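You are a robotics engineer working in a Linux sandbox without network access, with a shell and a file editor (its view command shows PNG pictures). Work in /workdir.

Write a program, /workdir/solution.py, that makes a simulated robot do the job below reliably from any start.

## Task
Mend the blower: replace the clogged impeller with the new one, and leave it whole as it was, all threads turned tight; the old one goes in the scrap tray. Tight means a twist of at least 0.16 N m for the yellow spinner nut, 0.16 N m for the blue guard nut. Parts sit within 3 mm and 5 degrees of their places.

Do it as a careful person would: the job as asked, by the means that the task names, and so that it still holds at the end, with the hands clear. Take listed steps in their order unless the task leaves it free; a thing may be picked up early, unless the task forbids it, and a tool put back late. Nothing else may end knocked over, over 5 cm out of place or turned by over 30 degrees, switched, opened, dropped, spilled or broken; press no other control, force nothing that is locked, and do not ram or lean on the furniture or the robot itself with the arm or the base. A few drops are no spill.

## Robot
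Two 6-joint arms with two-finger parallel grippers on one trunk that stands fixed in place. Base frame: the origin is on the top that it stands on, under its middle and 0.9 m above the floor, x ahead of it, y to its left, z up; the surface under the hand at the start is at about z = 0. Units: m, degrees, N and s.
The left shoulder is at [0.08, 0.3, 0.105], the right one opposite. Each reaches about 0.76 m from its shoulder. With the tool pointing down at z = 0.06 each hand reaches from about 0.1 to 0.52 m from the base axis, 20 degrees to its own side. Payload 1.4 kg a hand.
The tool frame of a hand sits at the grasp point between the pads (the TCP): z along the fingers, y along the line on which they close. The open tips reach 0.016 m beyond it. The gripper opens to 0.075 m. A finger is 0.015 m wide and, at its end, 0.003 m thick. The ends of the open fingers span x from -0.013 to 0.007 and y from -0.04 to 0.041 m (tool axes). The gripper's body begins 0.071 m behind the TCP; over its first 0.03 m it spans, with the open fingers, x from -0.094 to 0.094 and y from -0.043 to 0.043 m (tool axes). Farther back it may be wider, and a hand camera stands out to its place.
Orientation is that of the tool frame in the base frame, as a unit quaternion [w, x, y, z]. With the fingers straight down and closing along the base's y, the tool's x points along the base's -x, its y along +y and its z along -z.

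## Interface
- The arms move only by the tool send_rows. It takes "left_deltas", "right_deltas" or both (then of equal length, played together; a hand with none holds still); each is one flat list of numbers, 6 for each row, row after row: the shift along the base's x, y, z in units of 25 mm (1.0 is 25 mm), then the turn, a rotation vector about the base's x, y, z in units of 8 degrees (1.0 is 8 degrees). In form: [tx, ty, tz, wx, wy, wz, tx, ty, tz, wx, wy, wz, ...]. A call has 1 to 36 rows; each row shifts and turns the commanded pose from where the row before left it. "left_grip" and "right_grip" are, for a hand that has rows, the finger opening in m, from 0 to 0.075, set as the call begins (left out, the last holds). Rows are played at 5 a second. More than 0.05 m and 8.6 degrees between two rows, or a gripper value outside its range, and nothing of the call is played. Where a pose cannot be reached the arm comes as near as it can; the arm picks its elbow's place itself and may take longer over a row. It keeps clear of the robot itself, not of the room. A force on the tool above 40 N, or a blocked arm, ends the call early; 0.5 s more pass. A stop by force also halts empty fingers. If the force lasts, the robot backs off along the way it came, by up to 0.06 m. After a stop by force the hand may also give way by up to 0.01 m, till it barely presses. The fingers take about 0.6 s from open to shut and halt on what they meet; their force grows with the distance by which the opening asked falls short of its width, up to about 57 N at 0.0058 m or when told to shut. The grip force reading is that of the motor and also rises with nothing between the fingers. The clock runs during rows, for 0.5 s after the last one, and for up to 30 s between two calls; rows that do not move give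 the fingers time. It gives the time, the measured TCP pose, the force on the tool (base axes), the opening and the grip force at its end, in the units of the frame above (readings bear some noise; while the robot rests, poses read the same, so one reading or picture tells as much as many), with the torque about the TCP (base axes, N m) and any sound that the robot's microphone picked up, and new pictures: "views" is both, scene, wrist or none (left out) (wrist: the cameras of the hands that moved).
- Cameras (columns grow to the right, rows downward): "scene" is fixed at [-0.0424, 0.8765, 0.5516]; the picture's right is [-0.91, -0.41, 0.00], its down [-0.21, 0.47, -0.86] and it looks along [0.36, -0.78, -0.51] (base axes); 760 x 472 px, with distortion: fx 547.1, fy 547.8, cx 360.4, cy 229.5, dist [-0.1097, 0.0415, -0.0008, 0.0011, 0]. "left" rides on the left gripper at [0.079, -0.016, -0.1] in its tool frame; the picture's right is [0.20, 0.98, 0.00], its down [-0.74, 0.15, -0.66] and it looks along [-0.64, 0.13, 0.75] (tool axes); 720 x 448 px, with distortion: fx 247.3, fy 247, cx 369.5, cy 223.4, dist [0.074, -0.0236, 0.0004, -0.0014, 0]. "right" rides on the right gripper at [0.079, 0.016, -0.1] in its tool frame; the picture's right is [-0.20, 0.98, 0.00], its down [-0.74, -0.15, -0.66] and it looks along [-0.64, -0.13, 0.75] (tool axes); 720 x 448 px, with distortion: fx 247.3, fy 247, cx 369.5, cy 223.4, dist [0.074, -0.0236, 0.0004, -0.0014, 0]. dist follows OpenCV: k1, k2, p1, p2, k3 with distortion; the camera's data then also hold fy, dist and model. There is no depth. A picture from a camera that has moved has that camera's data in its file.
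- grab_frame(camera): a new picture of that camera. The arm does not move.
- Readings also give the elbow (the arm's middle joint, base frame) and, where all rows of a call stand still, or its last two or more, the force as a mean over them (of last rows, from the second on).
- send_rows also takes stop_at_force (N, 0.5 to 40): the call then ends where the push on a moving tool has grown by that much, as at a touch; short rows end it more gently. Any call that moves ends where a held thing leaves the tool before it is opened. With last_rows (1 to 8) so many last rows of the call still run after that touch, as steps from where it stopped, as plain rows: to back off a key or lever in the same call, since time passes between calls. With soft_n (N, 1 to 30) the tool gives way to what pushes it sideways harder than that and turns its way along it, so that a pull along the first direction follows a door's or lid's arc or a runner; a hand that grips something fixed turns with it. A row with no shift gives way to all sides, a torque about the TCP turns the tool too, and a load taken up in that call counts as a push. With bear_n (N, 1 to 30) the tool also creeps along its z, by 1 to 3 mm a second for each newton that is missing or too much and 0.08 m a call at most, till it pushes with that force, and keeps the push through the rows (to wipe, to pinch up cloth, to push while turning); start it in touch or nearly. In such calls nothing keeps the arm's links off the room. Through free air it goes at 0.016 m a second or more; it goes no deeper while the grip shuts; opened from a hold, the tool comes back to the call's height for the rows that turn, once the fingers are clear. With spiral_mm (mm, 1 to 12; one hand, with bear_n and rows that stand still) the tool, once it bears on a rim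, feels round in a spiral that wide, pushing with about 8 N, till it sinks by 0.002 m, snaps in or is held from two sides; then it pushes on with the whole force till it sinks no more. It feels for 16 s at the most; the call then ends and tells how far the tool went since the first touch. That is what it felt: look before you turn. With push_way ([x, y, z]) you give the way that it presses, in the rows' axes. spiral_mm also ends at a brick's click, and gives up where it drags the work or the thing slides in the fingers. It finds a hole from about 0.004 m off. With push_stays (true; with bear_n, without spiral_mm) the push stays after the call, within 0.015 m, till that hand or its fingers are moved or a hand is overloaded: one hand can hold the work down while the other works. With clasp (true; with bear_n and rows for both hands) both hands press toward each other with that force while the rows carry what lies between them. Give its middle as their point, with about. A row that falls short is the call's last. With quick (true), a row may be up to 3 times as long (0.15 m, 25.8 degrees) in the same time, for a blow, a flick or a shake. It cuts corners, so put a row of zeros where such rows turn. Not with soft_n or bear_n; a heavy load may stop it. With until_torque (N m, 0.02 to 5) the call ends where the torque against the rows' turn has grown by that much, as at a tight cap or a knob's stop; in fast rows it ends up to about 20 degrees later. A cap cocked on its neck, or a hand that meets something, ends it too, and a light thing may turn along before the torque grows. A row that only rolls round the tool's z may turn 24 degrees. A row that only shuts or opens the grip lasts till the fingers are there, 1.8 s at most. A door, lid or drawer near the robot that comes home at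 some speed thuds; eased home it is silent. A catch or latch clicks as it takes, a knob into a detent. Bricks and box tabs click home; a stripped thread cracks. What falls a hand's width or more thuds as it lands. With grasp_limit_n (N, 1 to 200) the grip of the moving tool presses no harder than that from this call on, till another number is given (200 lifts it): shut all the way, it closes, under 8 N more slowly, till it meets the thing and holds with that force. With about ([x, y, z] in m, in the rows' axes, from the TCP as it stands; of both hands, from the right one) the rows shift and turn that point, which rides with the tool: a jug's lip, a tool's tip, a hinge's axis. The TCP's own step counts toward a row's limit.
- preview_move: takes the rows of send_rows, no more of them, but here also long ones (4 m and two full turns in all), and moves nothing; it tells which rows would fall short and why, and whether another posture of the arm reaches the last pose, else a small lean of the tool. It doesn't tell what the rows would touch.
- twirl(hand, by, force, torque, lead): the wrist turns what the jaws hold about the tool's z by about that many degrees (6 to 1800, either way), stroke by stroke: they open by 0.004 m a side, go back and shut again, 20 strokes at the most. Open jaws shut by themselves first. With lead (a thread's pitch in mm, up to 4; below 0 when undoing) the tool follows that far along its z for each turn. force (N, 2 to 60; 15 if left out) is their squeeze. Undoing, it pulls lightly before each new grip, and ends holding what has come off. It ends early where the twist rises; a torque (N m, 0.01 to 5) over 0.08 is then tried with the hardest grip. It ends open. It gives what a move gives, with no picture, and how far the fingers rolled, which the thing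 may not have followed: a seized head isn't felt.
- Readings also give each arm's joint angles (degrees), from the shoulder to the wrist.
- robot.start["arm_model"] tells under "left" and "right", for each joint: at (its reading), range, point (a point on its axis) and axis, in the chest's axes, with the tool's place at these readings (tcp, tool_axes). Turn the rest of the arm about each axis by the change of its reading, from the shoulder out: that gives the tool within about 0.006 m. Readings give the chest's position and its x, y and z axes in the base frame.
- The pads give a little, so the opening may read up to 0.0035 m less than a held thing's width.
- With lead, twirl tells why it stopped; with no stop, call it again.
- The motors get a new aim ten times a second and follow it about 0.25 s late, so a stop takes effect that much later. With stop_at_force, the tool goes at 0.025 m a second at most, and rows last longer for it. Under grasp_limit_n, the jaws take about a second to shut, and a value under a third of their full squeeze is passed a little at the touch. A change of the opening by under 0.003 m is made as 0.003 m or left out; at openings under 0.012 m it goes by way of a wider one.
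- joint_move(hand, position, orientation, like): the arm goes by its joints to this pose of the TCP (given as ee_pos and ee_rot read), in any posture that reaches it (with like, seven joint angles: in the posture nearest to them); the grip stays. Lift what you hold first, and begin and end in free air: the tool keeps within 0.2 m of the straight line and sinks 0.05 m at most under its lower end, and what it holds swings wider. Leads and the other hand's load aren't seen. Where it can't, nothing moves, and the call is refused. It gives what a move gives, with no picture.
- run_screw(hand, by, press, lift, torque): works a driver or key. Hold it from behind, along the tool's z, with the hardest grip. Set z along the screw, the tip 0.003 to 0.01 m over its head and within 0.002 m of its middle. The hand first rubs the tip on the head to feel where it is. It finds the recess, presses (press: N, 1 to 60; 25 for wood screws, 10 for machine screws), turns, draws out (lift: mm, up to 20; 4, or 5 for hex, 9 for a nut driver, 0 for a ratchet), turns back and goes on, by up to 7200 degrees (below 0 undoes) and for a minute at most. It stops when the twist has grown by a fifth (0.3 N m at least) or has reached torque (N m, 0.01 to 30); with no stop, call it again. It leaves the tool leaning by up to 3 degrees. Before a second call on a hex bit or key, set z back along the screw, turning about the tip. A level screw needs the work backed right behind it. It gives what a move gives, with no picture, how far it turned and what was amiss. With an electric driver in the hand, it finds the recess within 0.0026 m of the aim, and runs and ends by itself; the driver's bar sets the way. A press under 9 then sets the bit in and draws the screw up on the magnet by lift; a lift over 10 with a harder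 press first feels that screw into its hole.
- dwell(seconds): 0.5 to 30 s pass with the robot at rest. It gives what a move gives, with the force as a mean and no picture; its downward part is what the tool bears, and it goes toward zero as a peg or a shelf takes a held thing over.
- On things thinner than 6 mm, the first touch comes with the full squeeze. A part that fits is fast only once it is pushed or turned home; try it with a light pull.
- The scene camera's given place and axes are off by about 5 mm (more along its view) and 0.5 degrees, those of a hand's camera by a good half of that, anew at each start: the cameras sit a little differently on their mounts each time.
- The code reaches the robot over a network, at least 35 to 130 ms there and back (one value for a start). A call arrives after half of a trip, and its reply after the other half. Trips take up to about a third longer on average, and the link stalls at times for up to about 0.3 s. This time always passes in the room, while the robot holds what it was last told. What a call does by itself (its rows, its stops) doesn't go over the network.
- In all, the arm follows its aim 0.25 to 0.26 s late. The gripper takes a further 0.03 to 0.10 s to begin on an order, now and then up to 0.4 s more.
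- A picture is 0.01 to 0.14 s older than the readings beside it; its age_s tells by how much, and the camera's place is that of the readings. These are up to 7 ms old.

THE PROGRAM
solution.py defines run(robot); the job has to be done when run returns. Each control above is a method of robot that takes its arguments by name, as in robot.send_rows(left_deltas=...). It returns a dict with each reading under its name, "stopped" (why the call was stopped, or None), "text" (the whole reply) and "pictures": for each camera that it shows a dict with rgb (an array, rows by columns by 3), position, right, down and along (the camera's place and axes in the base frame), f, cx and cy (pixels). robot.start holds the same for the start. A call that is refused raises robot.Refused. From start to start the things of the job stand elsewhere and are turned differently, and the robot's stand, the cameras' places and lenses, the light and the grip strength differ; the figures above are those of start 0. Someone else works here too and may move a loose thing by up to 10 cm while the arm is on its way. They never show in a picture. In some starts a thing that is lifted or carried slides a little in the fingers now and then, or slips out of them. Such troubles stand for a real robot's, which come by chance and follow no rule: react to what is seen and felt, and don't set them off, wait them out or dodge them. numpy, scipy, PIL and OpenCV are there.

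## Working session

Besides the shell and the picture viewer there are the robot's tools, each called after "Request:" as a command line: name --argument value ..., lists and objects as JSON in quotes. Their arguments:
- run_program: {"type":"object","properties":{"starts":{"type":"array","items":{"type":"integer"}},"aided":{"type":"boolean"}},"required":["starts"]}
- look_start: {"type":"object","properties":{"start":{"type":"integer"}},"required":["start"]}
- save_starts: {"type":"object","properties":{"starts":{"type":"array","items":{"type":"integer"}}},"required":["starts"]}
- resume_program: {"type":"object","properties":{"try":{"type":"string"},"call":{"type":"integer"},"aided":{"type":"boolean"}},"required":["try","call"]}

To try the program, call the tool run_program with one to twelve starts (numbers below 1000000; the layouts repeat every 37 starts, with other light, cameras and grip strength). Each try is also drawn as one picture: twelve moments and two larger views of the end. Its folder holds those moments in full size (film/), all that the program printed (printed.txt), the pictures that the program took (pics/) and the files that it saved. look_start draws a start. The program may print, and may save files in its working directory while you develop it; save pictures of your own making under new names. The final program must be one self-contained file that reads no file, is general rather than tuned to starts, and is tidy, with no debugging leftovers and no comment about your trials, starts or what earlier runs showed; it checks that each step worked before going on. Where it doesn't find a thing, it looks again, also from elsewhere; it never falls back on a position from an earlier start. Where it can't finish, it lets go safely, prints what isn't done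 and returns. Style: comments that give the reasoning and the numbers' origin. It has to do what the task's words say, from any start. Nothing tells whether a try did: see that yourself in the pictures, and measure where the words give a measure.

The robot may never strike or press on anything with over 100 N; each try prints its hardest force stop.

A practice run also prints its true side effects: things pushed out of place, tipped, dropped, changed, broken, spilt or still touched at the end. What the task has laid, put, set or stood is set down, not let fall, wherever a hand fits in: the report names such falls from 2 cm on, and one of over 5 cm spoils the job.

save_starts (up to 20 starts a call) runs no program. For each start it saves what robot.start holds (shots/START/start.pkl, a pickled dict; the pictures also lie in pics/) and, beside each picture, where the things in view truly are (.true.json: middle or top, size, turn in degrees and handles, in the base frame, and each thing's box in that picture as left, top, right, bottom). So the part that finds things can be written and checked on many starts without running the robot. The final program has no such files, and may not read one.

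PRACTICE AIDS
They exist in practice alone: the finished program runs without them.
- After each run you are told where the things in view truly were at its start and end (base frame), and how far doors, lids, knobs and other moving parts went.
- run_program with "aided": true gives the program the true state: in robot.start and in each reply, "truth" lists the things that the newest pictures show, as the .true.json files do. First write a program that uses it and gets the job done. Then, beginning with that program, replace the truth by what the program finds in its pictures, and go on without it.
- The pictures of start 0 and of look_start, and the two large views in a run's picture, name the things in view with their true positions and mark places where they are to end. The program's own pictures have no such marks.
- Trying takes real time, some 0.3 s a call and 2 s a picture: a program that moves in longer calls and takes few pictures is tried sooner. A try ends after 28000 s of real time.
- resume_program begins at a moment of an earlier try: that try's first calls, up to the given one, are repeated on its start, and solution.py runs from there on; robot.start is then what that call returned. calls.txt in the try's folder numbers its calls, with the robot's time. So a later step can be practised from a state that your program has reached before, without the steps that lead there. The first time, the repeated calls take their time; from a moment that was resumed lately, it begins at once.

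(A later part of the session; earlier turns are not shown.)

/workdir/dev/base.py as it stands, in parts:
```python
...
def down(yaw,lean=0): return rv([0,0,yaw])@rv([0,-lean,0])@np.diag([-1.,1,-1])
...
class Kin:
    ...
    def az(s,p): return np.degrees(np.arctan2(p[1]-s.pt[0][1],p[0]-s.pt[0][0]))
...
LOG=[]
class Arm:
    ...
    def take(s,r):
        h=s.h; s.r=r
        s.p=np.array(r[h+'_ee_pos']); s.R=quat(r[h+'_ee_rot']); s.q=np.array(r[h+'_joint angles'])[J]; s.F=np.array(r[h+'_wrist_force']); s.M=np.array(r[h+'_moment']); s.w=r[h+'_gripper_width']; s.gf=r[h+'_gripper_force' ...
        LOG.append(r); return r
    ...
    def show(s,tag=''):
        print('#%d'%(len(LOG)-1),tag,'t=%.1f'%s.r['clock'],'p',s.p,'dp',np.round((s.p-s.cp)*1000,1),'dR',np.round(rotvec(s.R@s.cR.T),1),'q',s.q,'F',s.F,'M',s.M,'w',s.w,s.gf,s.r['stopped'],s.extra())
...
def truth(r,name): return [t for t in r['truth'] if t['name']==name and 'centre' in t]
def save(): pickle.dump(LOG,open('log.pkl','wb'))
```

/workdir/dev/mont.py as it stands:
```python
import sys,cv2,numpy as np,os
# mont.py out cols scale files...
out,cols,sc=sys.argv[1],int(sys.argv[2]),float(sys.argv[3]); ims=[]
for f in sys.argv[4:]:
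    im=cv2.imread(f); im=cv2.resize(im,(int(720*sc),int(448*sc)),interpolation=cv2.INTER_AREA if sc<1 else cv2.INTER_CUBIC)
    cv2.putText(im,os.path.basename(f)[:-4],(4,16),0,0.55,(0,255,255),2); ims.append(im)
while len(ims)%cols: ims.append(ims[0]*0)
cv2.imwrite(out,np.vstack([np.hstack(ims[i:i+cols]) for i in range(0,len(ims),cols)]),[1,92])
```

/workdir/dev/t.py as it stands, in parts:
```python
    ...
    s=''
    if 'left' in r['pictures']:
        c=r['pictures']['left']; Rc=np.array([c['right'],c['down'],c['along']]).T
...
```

```bash
cd /workdir; cut -c1-190 runs/005_start0/printed.txt | head -16; cd runs/005_start0/pics; python3 /workdir/dev/mont.py /workdir/dev/m.jpg 3 0.9 002_left.png 004_left.png 005_left.png 008_left.png 011_left.png 012_left.png 016_left.png 017_left.png 019_left.png 021_left.png 022_left.png 023_left.png
```

```text
#1 up t=1.6 p [0.3624 0.3001 0.2194] dp [ 2.4  0.1 -0.6] dR [-0.1 -0.   0.2] q [ 0.   7.4 73.8 84.8 90.   0.2] F [ 2.1 -0.1  0.6] M [ 0.01 -0.02  0.03] w 0.0751 0.1 None left_mean force: [1.
#2 high t=4.0 p [0.2175 0.1741 0.2381] dp [ 0.7 -0.6 -1.9] dR [0.2 0.1 0.1] q [ 38.7 -18.4  93.   84.5  90.1   0.1] F [ 0.2 -0.6  0.5] M [ 0.01 -0.01 -0.01] w 0.0751 0.1 None left_mean force
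#3 g t=5.6 p [0.284  0.1214 0.2008] dp [0.  0.4 0.8] dR [-0.1 -0.1  0.2] q [38.5  6.5 79.3 84.6 89.9  0.1] F [-1.5  0.3 -0.9] M [ 0.01 -0.01  0.01] w 0.0751 0.1 None left_mean force: [-1.3, 
#4 g t=6.7 p [0.2837 0.1221 0.1717] dp [-0.3  1.1  1.7] dR [-0.3 -0.2  0.1] q [38.5 11.1 81.3 84.9 89.9  0. ] F [-1.5  0.  -0.6] M [0.04 0.   0.  ] w 0.0751 0.1 None left_mean force: [-0.3, 
#5 g t=9.3 p [0.284  0.1214 0.1707] dp [0.  0.4 0.7] dR [ 0.1  0.1 -0. ] q [31.5  8.  85.4 85.1 89.8 52.7] F [ 0.  -1.2  1.1] M [0.01 0.01 0.  ] w 0.0751 0.1 None left_mean force: [0.82, -0.
#6 g t=11.5 p [0.2841 0.1201 0.17  ] dp [ 0.1 -0.9  0. ] dR [ 0.1  0.2 -0.3] q [29.9  2.4 91.9 84.9 89.8 91. ] F [ 1.9 -0.4  1.1] M [-0.02  0.02  0.  ] w 0.0751 0.1 None left_mean force: [2.
#7 g t=15.1 p [0.284  0.1208 0.1699] dp [ 0.  -0.2 -0.1] dR [-0.1  0.1  0. ] q [38.6 11.5 81.3 84.7 89.9  0. ] F [0.2 1.  0.2] M [-0.01 -0.03  0.01] w 0.0751 0.0 None left_mean force: [-1.63
#8 g t=17.6 p [0.2845 0.1207 0.1696] dp [ 0.5 -0.3 -0.4] dR [0.  0.1 0.2] q [ 45.7   8.1  85.7  84.8  90.1 -52.8] F [ 0.4 -0.9  0.2] M [-0.01  0.02  0.01] w 0.0751 0.1 None left_mean force: 
#9 g t=19.8 p [0.2848 0.1218 0.1698] dp [ 0.8  0.8 -0.2] dR [-0.1  0.   0.1] q [ 47.3   2.1  92.3  84.6  90.1 -91.2] F [ 1.8 -0.3  1. ] M [ 0.02  0.01 -0.01] w 0.0751 0.1 None left_mean forc
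#10 g t=23.4 p [0.2844 0.1212 0.1698] dp [ 0.4  0.2 -0.2] dR [ 0.1 -0.1 -0.2] q [38.7 11.5 81.2 84.7 90.1 -0.3] F [0.4 0.6 0.3] M [-0.04  0.   -0.01] w 0.0751 0.1 None left_mean force: [-0.5
#11 n2 t=25.0 p [0.3463 0.0459 0.1748] dp [ 0.3  0.9 -0.2] dR [ 0.2 -0.  -0. ] q [41.6 27.9 57.2 84.5 90.  -0.1] F [-1.2  1.7 -0.6] M [-0.05  0.01 -0.03] w 0.0751 0.1 None left_mean force: [
#12 n2 t=27.6 p [0.3456 0.0453 0.1641] dp [-0.4  0.3 -0.9] dR [ 0.4  0.  -0.4] q [36.2 26.1 63.1 84.5 89.6 54. ] F [ 0.3  0.1 -1. ] M [ 0.    0.01 -0.02] w 0.0751 0.1 None left_mean force: [
#13 n2 t=31.8 p [0.3453 0.0444 0.1654] dp [-0.7 -0.6  0.4] dR [-0.1 -0.1  0.3] q [ 47.5  25.9  63.1  84.4  90.7 -54. ] F [-0.9  1.2 -1.6] M [-0.01  0.02  0.  ] w 0.0751 0.0 None left_mean fo
#14 g t=34.5 p [0.2846 0.1221 0.1792] dp [ 0.6  1.1 -0.8] dR [ 0.3 -0.1 -0.3] q [38.6  9.6 81.1 84.4 90.2 -0.4] F [ 0.2 -1.8  1. ] M [-0.06 -0.03 -0.02] w 0.0751 0.2 None left_mean force: [1
#15 n1 t=36.0 p [0.2198 0.1972 0.171 ] dp [-1.2  0.2  1. ] dR [ 0.  -0.3 -0.2] q [ 32.9  -9.4 102.3  84.8  90.2   0. ] F [ 0.4 -1.2  1.3] M [ 0.   -0.01  0.  ] w 0.0751 0.0 None left_mean fo
#16 n1 t=37.2 p [0.2191 0.1976 0.1603] dp [-1.9  0.6  0.3] dR [-0.1 -0.2 -0.2] q [ 32.8  -8.1 104.   83.9  90.1   0. ] F [ 0.4 -0.8  0.2] M [0.01 0.01 0.01] w 0.0751 0.1 None left_mean force[ WARN:0@0.017] global loadsave.cpp:275 findDecoder imread_('004_left.png'): can't open/read file: check file path/integrity
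Traceback (most recent call last):
  File "/workdir/dev/mont.py", line 5, in <module>
    im=cv2.imread(f); im=cv2.resize(im,(int(720*sc),int(448*sc)),interpolation=cv2.INTER_AREA if sc<1 else cv2.INTER_CUBIC)
                         ~~~~~~~~~~^^^^^^^^^^^^^^^^^^^^^^^^^^^^^^^^^^^^^^^^^^^^^^^^^^^^^^^^^^^^^^^^^^^^^^^^^^^^^^^^^^^^^^^^
cv2.error: OpenCV(4.12.0) /io/opencv/modules/imgproc/src/resize.cpp:4208: error: (-215:Assertion failed) !ssize.empty() in function 'resize'
```

View /workdir/dev/m.jpg

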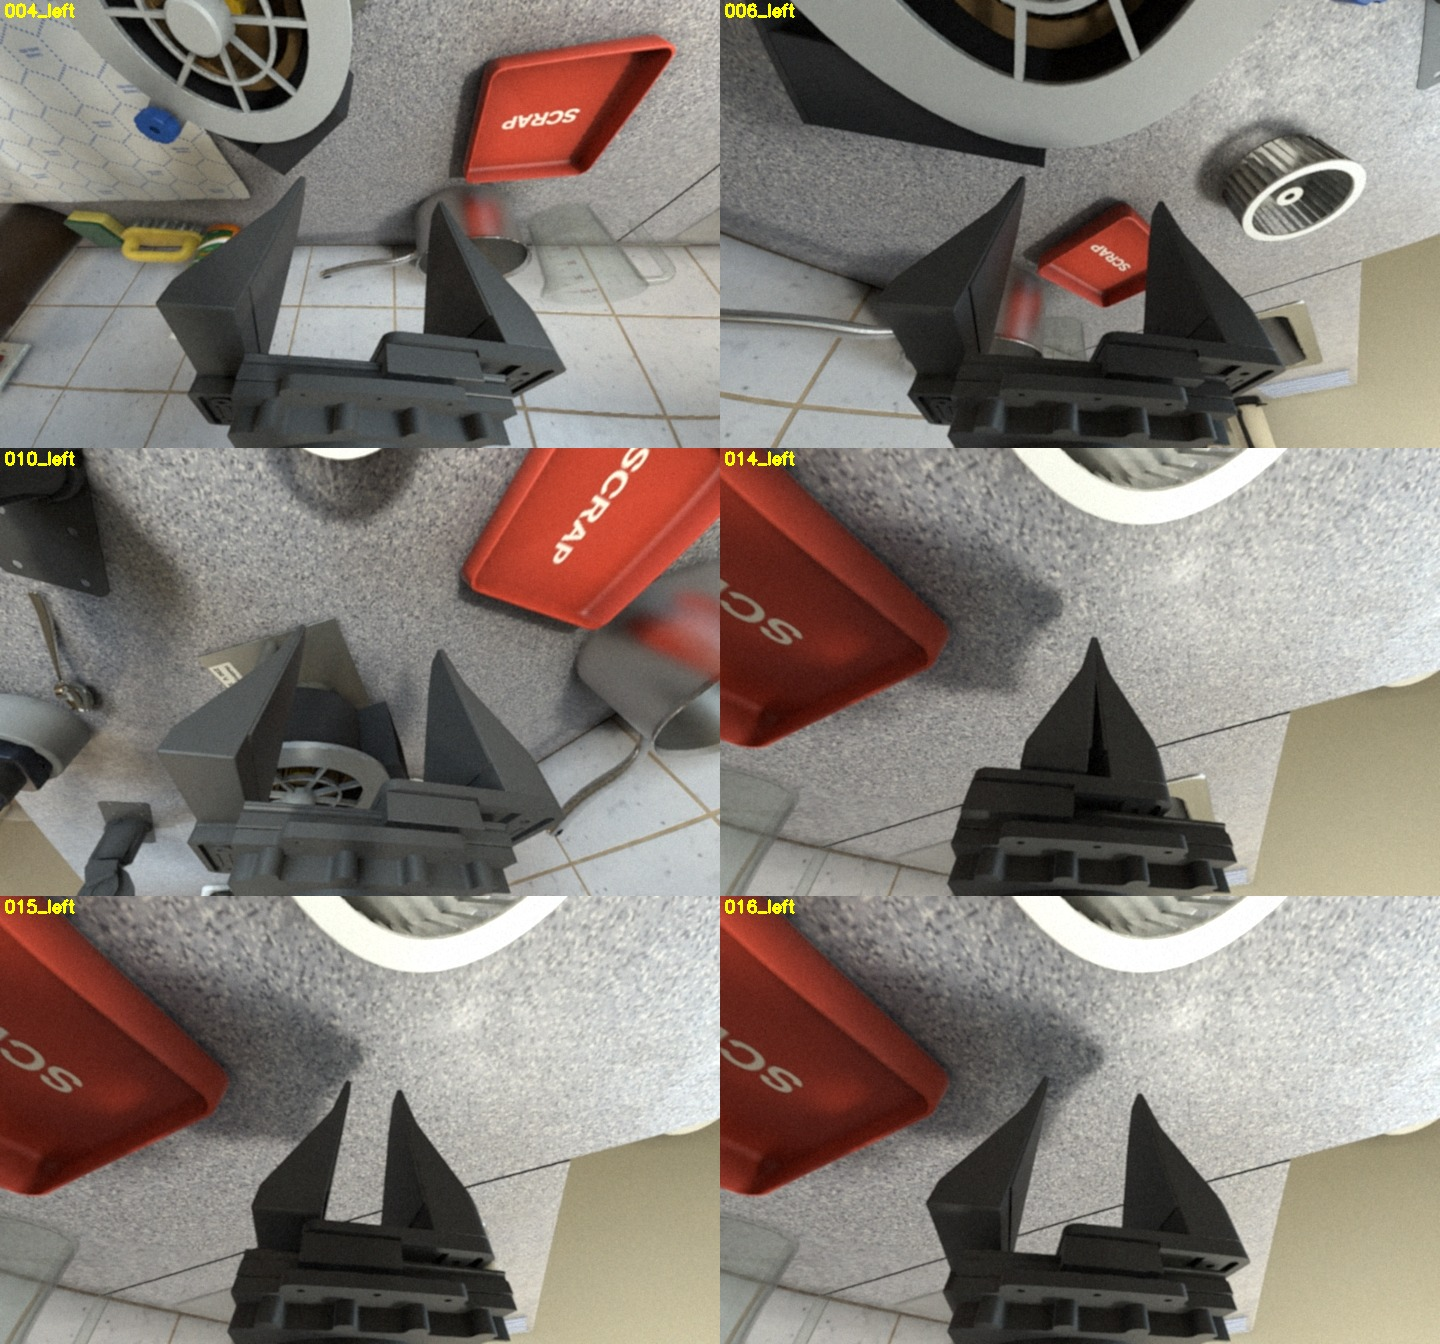

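```bash
cd /workdir; ls runs/005_start0/pics | tr '\n' ' '; cat > dev/lm.py <<'E'
import sys,cv2,numpy as np,pickle,glob
# lm.py run cols scale idx[:cam] ...
run,cols,sc=sys.argv[1],int(sys.argv[2]),float(sys.argv[3]); ims=[]
L=pickle.load(open(glob.glob(f'/workdir/runs/{run}*/log.pkl')[0],'rb'))
A=sys.argv[4:] or [f'{i}:{c}' for i,r in enumerate(L) for c in r.get('pictures',{}) if i]
for a in A:
    i,_,c=a.partition(':'); P=L[int(i)]['pictures']; c=c or [k for k in P if k!='scene'][0]
    im=P[c]['rgb'][...,::-1].copy(); im=cv2.resize(im,(int(720*sc),int(448*sc)),interpolation=cv2.INTER_AREA if sc<1 else cv2.INTER_CUBIC)
    cv2.putText(im,a,(4,16),0,0.55,(0,255,255),2); ims.append(im)
while len(ims)%cols: ims.append(ims[0]*0)
cv2.imwrite('/workdir/dev/m.jpg',np.vstack([np.hstack(ims[i:i+cols]) for i in range(0,len(ims),cols)]),[1,92])
E
python3 dev/lm.py 005 3 0.9 2 4 5 8 11 12 16 17 19 21 22 23
```

```text
000_left.json 000_left.png 000_right.json 000_right.png 000_scene.json 000_scene.png 002_left.json 002_left.png 003_left.json 003_left.png 005_left.json 005_left.png 006_left.json 006_left.png 007_left.json 007_left.png 009_left.json 009_left.png 010_left.json 010_left.png 012_left.json 012_left.png 013_left.json 013_left.png 015_left.json 015_left.png 016_left.json 016_left.png 017_left.json 017_left.png 019_left.json 019_left.png 020_left.json 020_left.png 021_left.json 021_left.png 021_scene.json 021_scene.png 022_left.json 022_left.png 023_left.json 023_left.png 025_left.json 025_left.png 026_left.json 026_left.png 028_left.json 028_left.png 028_scene.json 028_scene.png 029_left.json 029_left.png 030_left.json 030_left.png 031_left.json 031_left.png 
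```

View /workdir/dev/m.jpg

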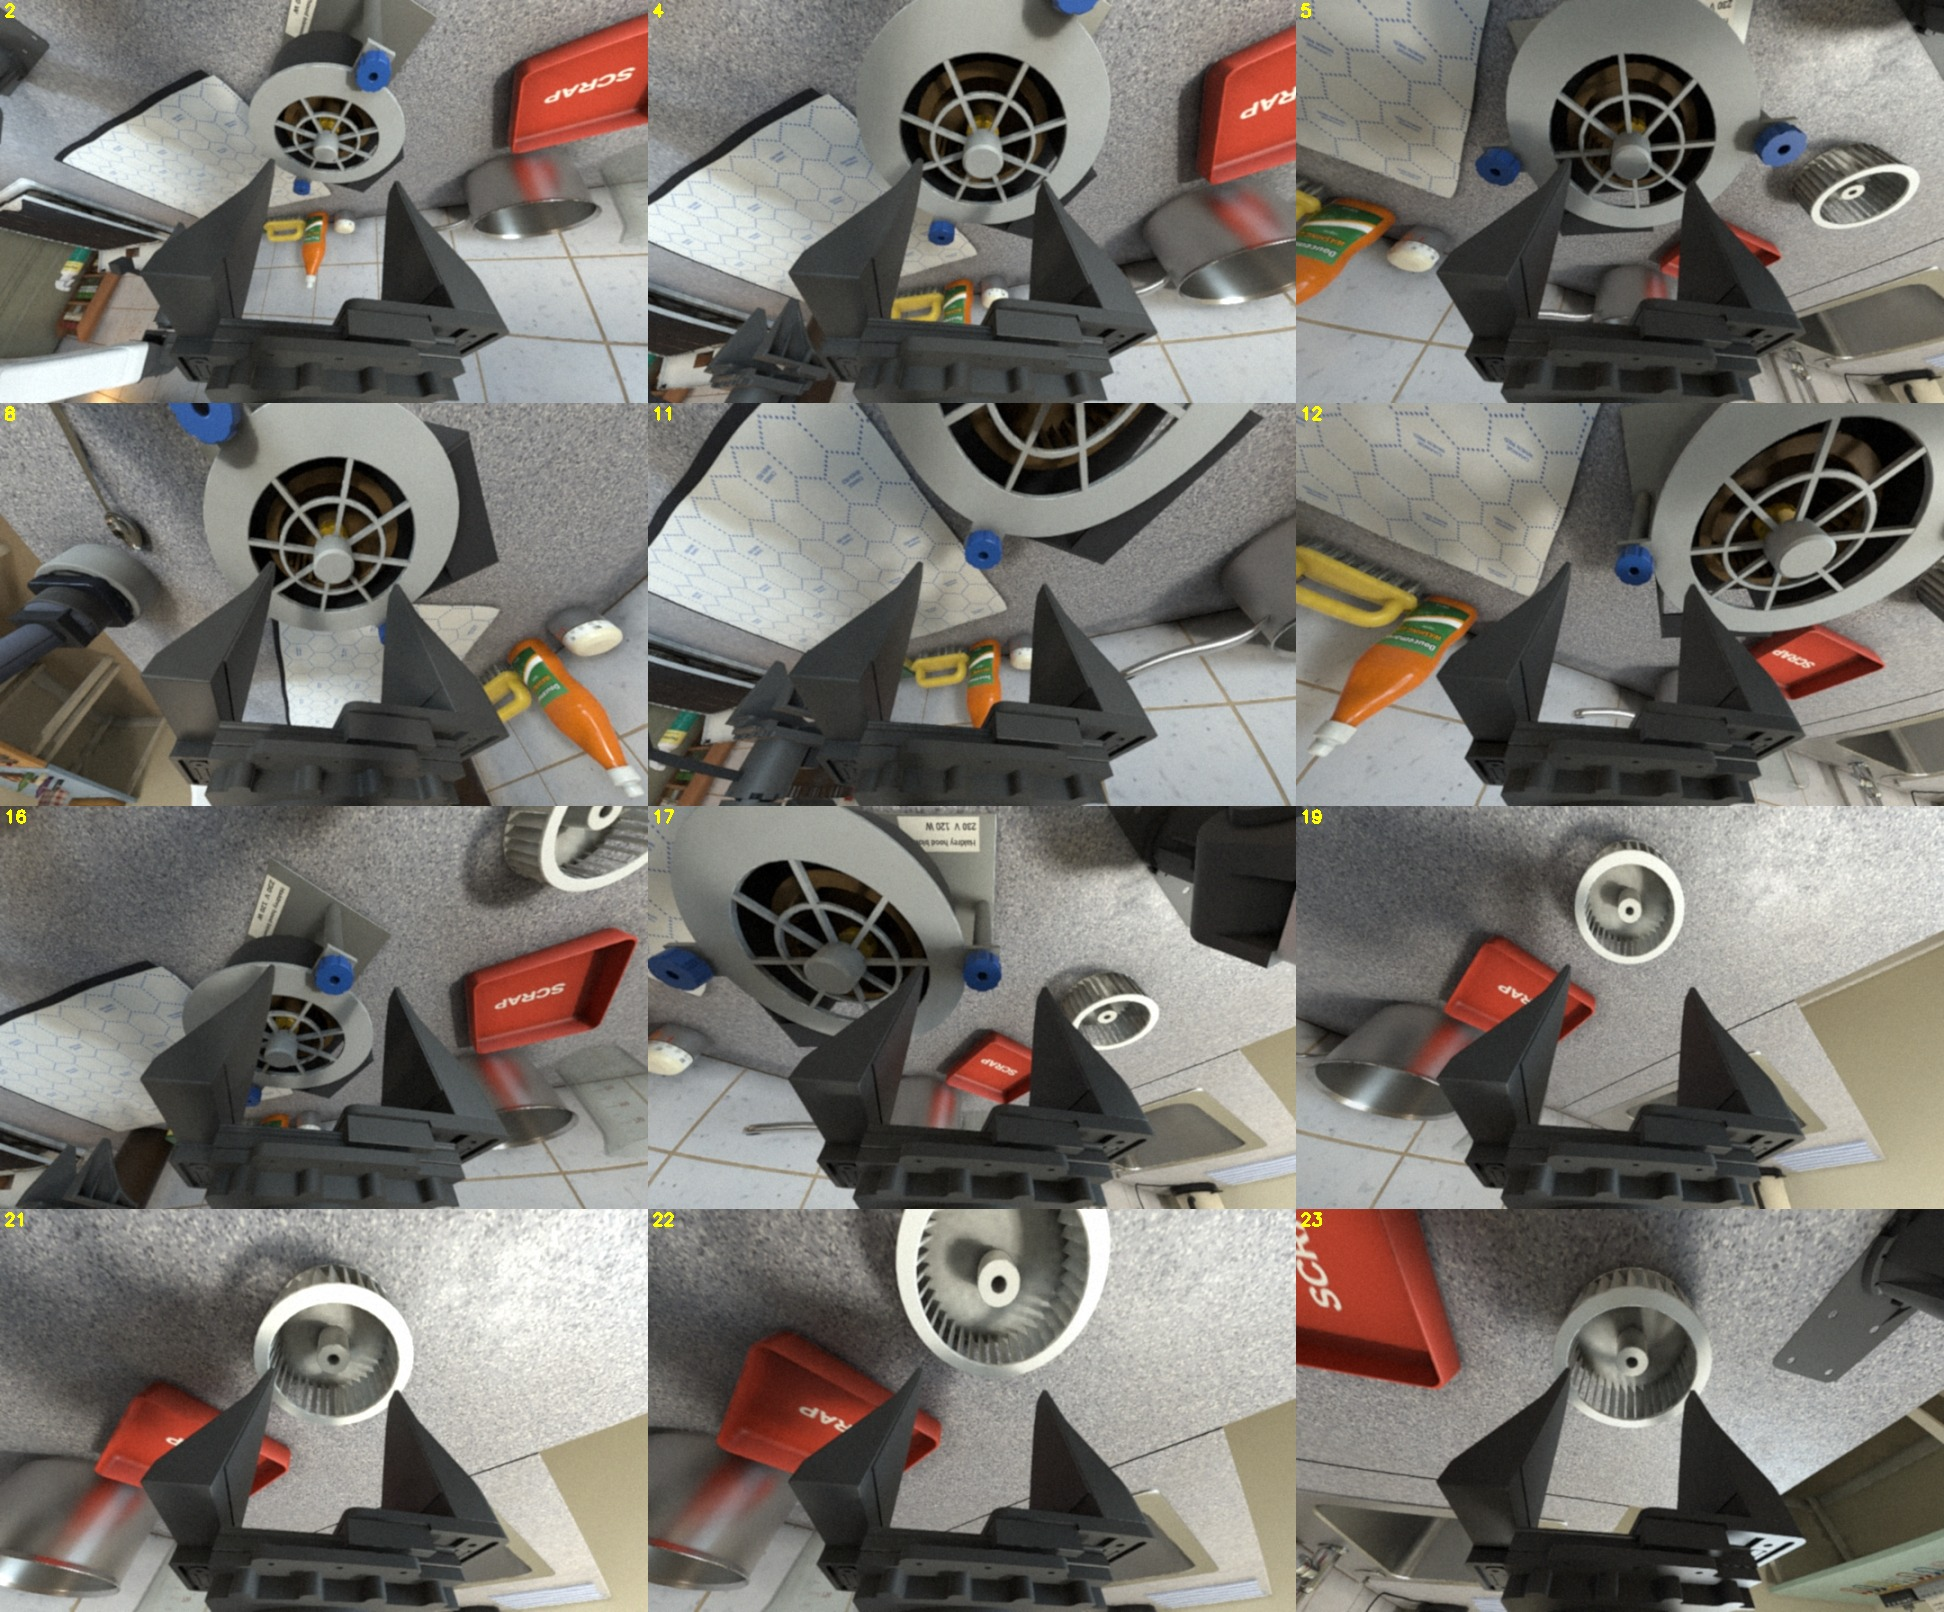

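```bash
cd /workdir; cat > dev/vis.py <<'E'
import numpy as np, cv2, pickle, glob
from base import *
class Cam:
    def __init__(s,c):
        s.rgb=c['rgb']; s.p=np.array(c['position'],float); s.R=Rot.from_matrix(np.array([c['right'],c['down'],c['along']]).T).as_matrix()
        s.f=np.array([c['f'],c.get('fy',c['f'])]); s.c=np.array([c['cx'],c['cy']]); s.d=np.array(c.get('dist',np.zeros(5)),float)
    def proj(s,P,p=None,R=None):
        X=(np.asarray(P)-(s.p if p is None else p))@(s.R if R is None else R)
        z=np.maximum(X[...,2],1e-3); x,y=X[...,0]/z,X[...,1]/z; r2=np.minimum(x*x+y*y,3.6); k1,k2,p1,p2,k3=s.d
        k=1+r2*(k1+r2*(k2+r2*k3))
        return np.stack([x*k+2*p1*x*y+p2*(r2+2*x*x),y*k+p1*(r2+2*y*y)+2*p2*x*y],-1)*s.f+s.c
    def ray(s,uv):
        K=np.array([[s.f[0],0,s.c[0]],[0,s.f[1],s.c[1]],[0,0,1]])
        n=cv2.undistortPointsIter(np.array(uv,float).reshape(-1,1,2),K,s.d,None,None,(3,40,1e-9)).reshape(-1,2)
        return np.c_[n,np.ones(len(n))]@s.R.T
    def hit(s,uv,z):
        d=s.ray(uv); return s.p+d*((z-s.p[2])/d[:,2])[:,None]
def circle(c,r,n=72):
    a=np.arange(n)*2*np.pi/n; return np.array(c)+r*np.c_[np.cos(a),np.sin(a),0*a]
def load(run): return pickle.load(open(glob.glob(f'/workdir/runs/{run}*/log.pkl')[0],'rb'))
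def draw(cam,curves,sc=2,col=(0,255,0),im=None):
    if im is None: im=cv2.resize(cam.rgb[...,::-1],None,fx=sc,fy=sc,interpolation=cv2.INTER_CUBIC)
    for P in curves:
        for u in cam.proj(P):
            if np.abs(u).max()<3000: cv2.circle(im,tuple(np.round(((u+0.5)*sc-0.5)*8).astype(int)),8,col,-1,cv2.LINE_AA,3)
    return im
E
cat > dev/t.py <<'E'
from vis import *
L=load('005'); g=np.array([0.284,0.121]); ims=[]
C=[circle([*g,.120],.087),circle([*g,.120],.058),circle([*g,.14],.012,24),circle([.221,.197,.137],.013,24),circle([.346,.045,.137],.013,24),circle([.218,.414,.052],.052),circle([.218,.414,.036],.012,24)]
for i in (5,12,17,22):
    ims.append(draw(Cam(L[i]['pictures']['left']),C,sc=1.4))
cv2.imwrite('/workdir/dev/m.jpg',np.vstack([np.hstack(ims[:2]),np.hstack(ims[2:])]),[1,92])
E
cd dev; python3 t.py
```

```text
(no output)
```

View /workdir/dev/m.jpg

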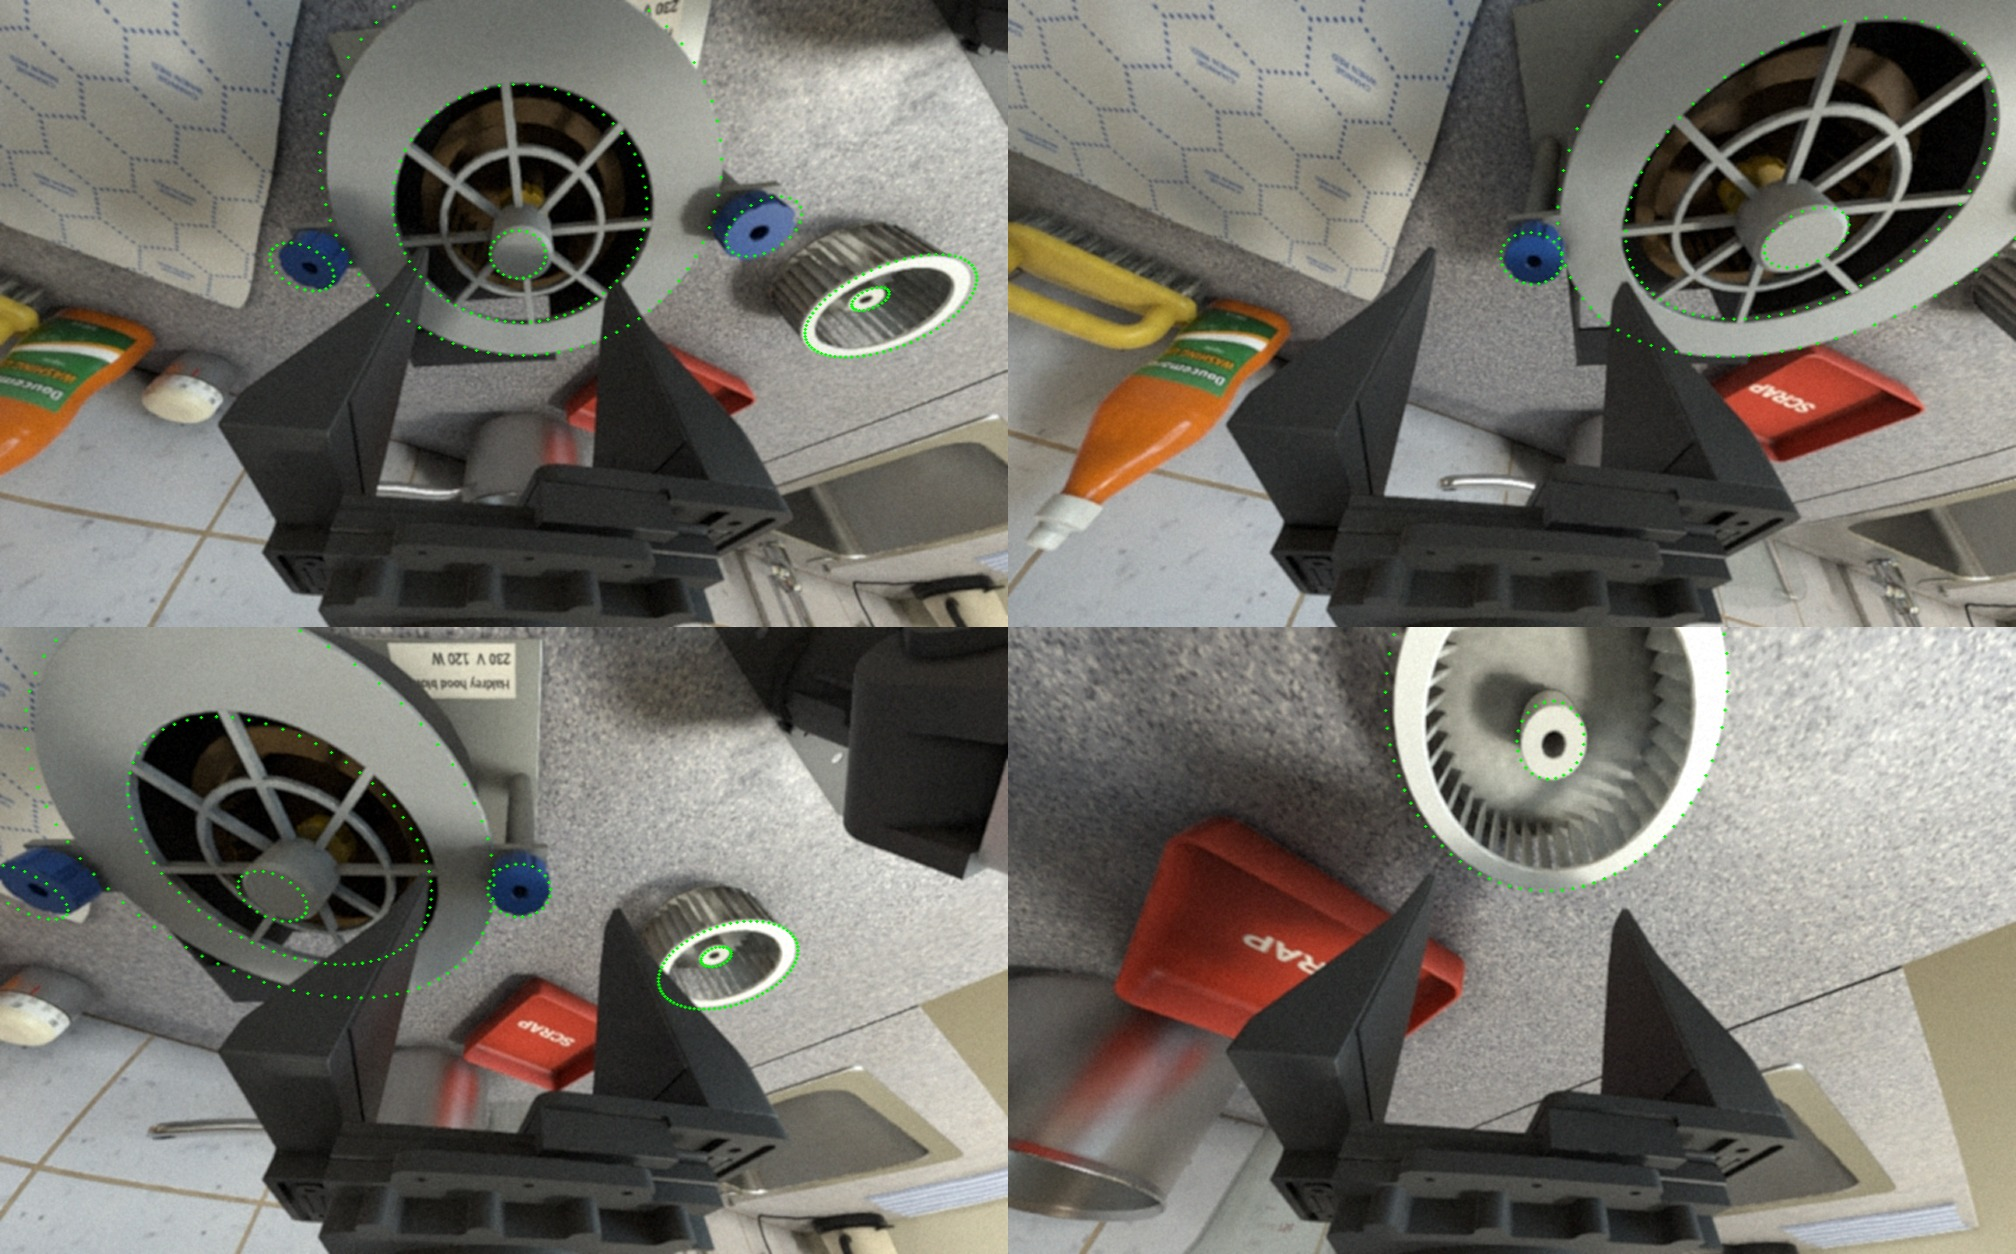

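```bash
cd /workdir; cat > dev/e3.py <<'E'
def run(robot):
    L=Arm(robot,'left')
    g=np.array([0.284,0.121,0.]); n1=np.array([0.221,0.197,0]); n2=np.array([0.346,0.045,0]); im=np.array([0.218,0.414,0])
    Z=lambda z:np.array([0,0,z])
    def go(p,dyaw,tag,lean=0,**k):
        L.go(p,down(L.K.az(p)+dyaw,lean),**{'views':'wrist','hold':2,**k}); L.show(tag)
    def tr():
        L.take(robot.grab_frame(camera='left')) if False else None
        r=robot.grab_frame(camera='left'); LOG.append(r)
        print('    ',[(t['centre'],t['yaw'],t['tilt']) for t in truth(r,'blue guard nut')], truth(r,'spare hood blower')[0]['centre'] if truth(r,'spare hood blower') else '')
    go(np.array([0.36,0.3,0.2]),0,'up',views='none')
    go(n1+Z(0.17),0,'n1',grip=0.045)
    go(n1+Z(0.139),0,'n1')
    for by,lead in((-180,-1.5),(-360,-1.5),(-360,-1.5),(-720,-1.5)):
        L.take(robot.twirl(hand='left',by=by,lead=lead,force=25)); L.show('twirl'); tr()
        if L.w<0.028: break
    print(L.r['text'])
    save()
E
cat dev/base.py dev/e3.py > solution.py
```

```text
(no output)
```

Request:
run_program --starts '[0]' --aided true

```text
start 0: the program ran to its end; ended at 242 s after 11 calls; force stops 0; side effects: none; picture: runs/006_start0/film.png
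truly, at the start (base frame, m): spare hood blower middle [0.292, 0.127, 0.064], turned -51.0 degrees; new impeller middle [0.218, 0.414, 0.026], turned 67.0 degrees; grey inlet guard middle [0.284, 0.121, 0.128], turned -51.0 degrees; yellow spinner nut middle [0.284, 0.121, 0.093], turned -51.0 degrees; blue guard nut middle [0.221, 0.197, 0.129], turned -51.0 degrees; blue guard nut middle [0.346, 0.045, 0.129], turned -51.0 degrees; clogged impeller middle [0.284, 0.121, 0.075], turned -51.0 degrees; scrap tray top [0.437, 0.417, 0.004], turned -86.0 degrees; new grease filter middle [0.39, -0.293, 0.004], its own corners [[0.212, -0.033, 0.005], [0.212, -0.555, 0.005], [0.569, -0.555, 0.005], [0.569, -0.032, 0.005]], 100% lying open; new carbon filter middle [0.378, -0.305, 0.002], its own corners [[0.199, -0.045, 0.002], [0.2, -0.567, 0.002], [0.557, -0.567, 0.002], [0.558, -0.044, 0.002]], 100% lying open; scrap tray middle [0.437, 0.417, 0.015], turned -86.0 degrees; saucepan middle [0.635, 0.28, 0.067], turned -90.0 degrees; scrubbing brush middle [0.665, -0.26, 0.042], turned -95.0 degrees; sponge middle [0.655, -0.393, 0.016]; washing-up liquid middle [0.68, -0.14, 0.113], turned -80.0 degrees; measuring jug middle [0.65, 0.56, 0.073], turned 110.0 degrees
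truly, at the end (base frame, m): spare hood blower middle [0.291, 0.127, 0.064], turned -51.0 degrees; new impeller middle [0.218, 0.414, 0.026], turned 67.0 degrees; grey inlet guard middle [0.283, 0.121, 0.128], turned -50.0 degrees; yellow spinner nut middle [0.283, 0.121, 0.093], turned -50.0 degrees; blue guard nut middle [0.221, 0.196, 0.133], turned 96.0 degrees; clogged impeller middle [0.283, 0.121, 0.075], turned -51.0 degrees; scrap tray top [0.437, 0.417, 0.004], turned -86.0 degrees; new grease filter middle [0.39, -0.293, 0.004], its own corners [[0.212, -0.033, 0.005], [0.212, -0.555, 0.005], [0.569, -0.555, 0.005], [0.569, -0.032, 0.005]], 100% lying open; new carbon filter middle [0.378, -0.305, 0.002], its own corners [[0.199, -0.045, 0.002], [0.2, -0.567, 0.002], [0.557, -0.567, 0.002], [0.558, -0.044, 0.002]], 100% lying open; teaspoon middle [0.05, 0.12, 0.007], turned -86.0 degrees; scrubbing brush middle [0.665, -0.26, 0.042], turned -95.0 degrees; sponge middle [0.655, -0.393, 0.016]; washing-up liquid middle [0.68, -0.14, 0.113], turned -80.0 degrees; scrap tray middle [0.437, 0.417, 0.015], turned -86.0 degrees; top drawer unit drawer middle [0.157, -0.477, -0.122], slid to 0.0 (shut 0.0, open 0.475); dial middle [0.7, -0.05, 0.048], turned to 0.0 degrees (shut 0.0, open 355.0)
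truly, parts that move: top drawer unit drawer slides from 0 (shut) to 475 (open) mm: 0 at the start, 0 to 0 on the way, 0 at the end; dial turns from 0 (shut) to 355 (open) degrees: 0 at the start, 0 to 0 on the way, 0 at the end
one left_mean force: [0.01, -0.57, 0.56] | right_mean force: [0.21, -0.18, -0.03]
#4 twirl t=84.2 p [0.2218 0.1948 0.1369] dp [ 0.8 -2.2 -2.1] dR [  0.2  -0.8 108.8] q [ 20.5 -19.5 117.8  81.7  90.7  96.8] F [-0.1 -0.4 -0.2] M [ 0.03  0.   -0.01] w 0.0751 0.1 None left_mean force: [0.68, -0.03, 0.28] | right_mean force: [0.0, 0.05, 0.15] | fingers rolled: -171.0 | strokes: 4
     [([0.221, 0.196, 0.129], 112.0, 0), ([0.346, 0.045, 0.129], -51.0, 0)] [0.292, 0.127, 0.064]
#6 twirl t=143.3 p [0.2223 0.1969 0.1396] dp [ 1.3 -0.1  0.6] dR [ -0.5  -1.4 108.3] q [ 20.1 -20.1 117.6  81.7  91.   95.7] F [ 0.  -0.7  0.9] M [0.01 0.   0.01] w 0.0745 0.1 None left_mean force: [0.72, -0.16, 0.73] | right_mean force: [-1.47, -0.2, -0.41] | fingers rolled: -360.0 | strokes: 3
     [([0.221, 0.196, 0.13], 100.0, 0), ([0.346, 0.045, 0.129], -51.0, 0)] [0.291, 0.127, 0.064]
#8 twirl t=178.7 p [0.222  0.1957 0.1404] dp [ 1.  -1.3  1.4] dR [-1.000e-01 -7.000e-01  1.073e+02] q [ 20.2 -19.4 117.   82.1  90.6  94.9] F [ 0.  -0.1  0.2] M [ 0.02  0.03 -0.01] w 0.0377 0.1 None left_mean force: [0.33, -0.19, 0.05] | right_mean force: [-1.49, -0.12, -0.5] | fingers rolled: -360.0 | strokes: 3
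     [([0.221, 0.196, 0.131], 98.0, 0), ([0.346, 0.045, 0.129], -51.0, 0)] [0.291, 0.127, 0.064]
#10 twirl t=241.6 p [0.2211 0.1948 0.1423] dp [ 0.1 -2.2  3.3] dR [ -0.2  -0.8 105.8] q [ 20.3 -19.3 116.5  82.4  90.5  93.5] F [-0.1  0.1  0.5] M [0.02 0.01 0.01] w 0.0377 0.1 None left_mean force: [0.29, 0.1, -0.08] | right_mean force: [-1.52, -0.23, -0.69] | fingers rolled: -720.0 | strokes: 5
     [([0.221, 0.196, 0.133], 96.0, 0), ([0.346, 0.045, 0.129], -50.0, 0)] [0.291, 0.127, 0.064]
clock: 241.6
left_ee_pos: [0.2211, 0.1948, 0.1423]
left_ee_rot: [0.006, -0.596, 0.803, 0.0]
left_wrist_force: [-0.1, 0.1, 0.5]
left_mean force: [0.29, 0.1, -0.08]
left_moment: [0.02, 0.01, 0.01]
left_gripper_width: 0.0377
left_gripper_force: 0.1
left_joint angles: [20.3, -19.3, 0.0, 116.5, 82.4, 90.5, 93.5]
left_elbow: [-0.003, 0.3231, 0.3541]
right_ee_pos: [0.4, -0.2973, 0.1327]
right_ee_rot: [-0.001, 0.0, 1.0, 0.001]
right_wrist_force: [-1.6, 0.0, -0.6]
right_mean force: [-1.52, -0.23, -0.69]
right_moment: [-0.02, -0.01, 0.0]
right_gripper_width: 0.0751
right_gripper_force: 0.0
right_joint angles: [0.3, 25.6, 0.0, 71.5, 83.1, 89.9, 0.3]
right_elbow: [0.1939, -0.2989, 0.343]
chest position: [0.0001, 0.0001, 0.105]
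chest axes: [[1.0, 0.0, 0.0], [0.0, 1.0, 0.0], [0.0, 0.0, 1.0]]
fingers rolled: -720.0
strokes: 5
```

```bash
cd /workdir; cat runs/006_start0/printed.txt; python3 dev/lm.py 006 3 0.9
```

```text
#1 up t=1.6 p [0.3618 0.299  0.1992] dp [ 1.8 -1.  -0.8] dR [-0.1 -0.   0.2] q [ 0.1 10.  75.5 84.9 89.9  0.3] F [2.1 0.1 0.6] M [ 0.   -0.02  0.02] w 0.0751 0.1 None left_mean force: [1.75, 0.11, 1.35] | right_mean force: [0.0, 0.05, -0.4]
#2 n1 t=3.7 p [0.2215 0.1964 0.1692] dp [ 0.5 -0.6 -0.8] dR [-0.1  0.1  0.1] q [ 32.6  -8.9 102.4  84.5  89.9   0. ] F [ 1.  -0.7  0.5] M [ 0.01 -0.01 -0.01] w 0.0449 0.1 None left_mean force: [0.68, -0.72, 0.8] | right_mean force: [0.21, 0.11, 0.13]
#3 n1 t=4.9 p [0.2212 0.1973 0.14  ] dp [0.2 0.3 1. ] dR [-0.2 -0.2  0.2] q [ 32.4  -8.1 108.7  79.3  89.9   0. ] F [-0.2 -0.8  0.8] M [0.02 0.01 0.01] w 0.0449 0.1 None left_mean force: [0.01, -0.57, 0.56] | right_mean force: [0.21, -0.18, -0.03]
#4 twirl t=84.2 p [0.2218 0.1948 0.1369] dp [ 0.8 -2.2 -2.1] dR [  0.2  -0.8 108.8] q [ 20.5 -19.5 117.8  81.7  90.7  96.8] F [-0.1 -0.4 -0.2] M [ 0.03  0.   -0.01] w 0.0751 0.1 None left_mean force: [0.68, -0.03, 0.28] | right_mean force: [0.0, 0.05, 0.15] | fingers rolled: -171.0 | strokes: 4
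     [([0.221, 0.196, 0.129], 112.0, 0), ([0.346, 0.045, 0.129], -51.0, 0)] [0.292, 0.127, 0.064]
#6 twirl t=143.3 p [0.2223 0.1969 0.1396] dp [ 1.3 -0.1  0.6] dR [ -0.5  -1.4 108.3] q [ 20.1 -20.1 117.6  81.7  91.   95.7] F [ 0.  -0.7  0.9] M [0.01 0.   0.01] w 0.0745 0.1 None left_mean force: [0.72, -0.16, 0.73] | right_mean force: [-1.47, -0.2, -0.41] | fingers rolled: -360.0 | strokes: 3
     [([0.221, 0.196, 0.13], 100.0, 0), ([0.346, 0.045, 0.129], -51.0, 0)] [0.291, 0.127, 0.064]
#8 twirl t=178.7 p [0.222  0.1957 0.1404] dp [ 1.  -1.3  1.4] dR [-1.000e-01 -7.000e-01  1.073e+02] q [ 20.2 -19.4 117.   82.1  90.6  94.9] F [ 0.  -0.1  0.2] M [ 0.02  0.03 -0.01] w 0.0377 0.1 None left_mean force: [0.33, -0.19, 0.05] | right_mean force: [-1.49, -0.12, -0.5] | fingers rolled: -360.0 | strokes: 3
     [([0.221, 0.196, 0.131], 98.0, 0), ([0.346, 0.045, 0.129], -51.0, 0)] [0.291, 0.127, 0.064]
#10 twirl t=241.6 p [0.2211 0.1948 0.1423] dp [ 0.1 -2.2  3.3] dR [ -0.2  -0.8 105.8] q [ 20.3 -19.3 116.5  82.4  90.5  93.5] F [-0.1  0.1  0.5] M [0.02 0.01 0.01] w 0.0377 0.1 None left_mean force: [0.29, 0.1, -0.08] | right_mean force: [-1.52, -0.23, -0.69] | fingers rolled: -720.0 | strokes: 5
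     [([0.221, 0.196, 0.133], 96.0, 0), ([0.346, 0.045, 0.129], -50.0, 0)] [0.291, 0.127, 0.064]
clock: 241.6
left_ee_pos: [0.2211, 0.1948, 0.1423]
left_ee_rot: [0.006, -0.596, 0.803, 0.0]
left_wrist_force: [-0.1, 0.1, 0.5]
left_mean force: [0.29, 0.1, -0.08]
left_moment: [0.02, 0.01, 0.01]
left_gripper_width: 0.0377
left_gripper_force: 0.1
left_joint angles: [20.3, -19.3, 0.0, 116.5, 82.4, 90.5, 93.5]
left_elbow: [-0.003, 0.3231, 0.3541]
right_ee_pos: [0.4, -0.2973, 0.1327]
right_ee_rot: [-0.001, 0.0, 1.0, 0.001]
right_wrist_force: [-1.6, 0.0, -0.6]
right_mean force: [-1.52, -0.23, -0.69]
right_moment: [-0.02, -0.01, 0.0]
right_gripper_width: 0.0751
right_gripper_force: 0.0
right_joint angles: [0.3, 25.6, 0.0, 71.5, 83.1, 89.9, 0.3]
right_elbow: [0.1939, -0.2989, 0.343]
chest position: [0.0001, 0.0001, 0.105]
chest axes: [[1.0, 0.0, 0.0], [0.0, 1.0, 0.0], [0.0, 0.0, 1.0]]
fingers rolled: -720.0
strokes: 5
```

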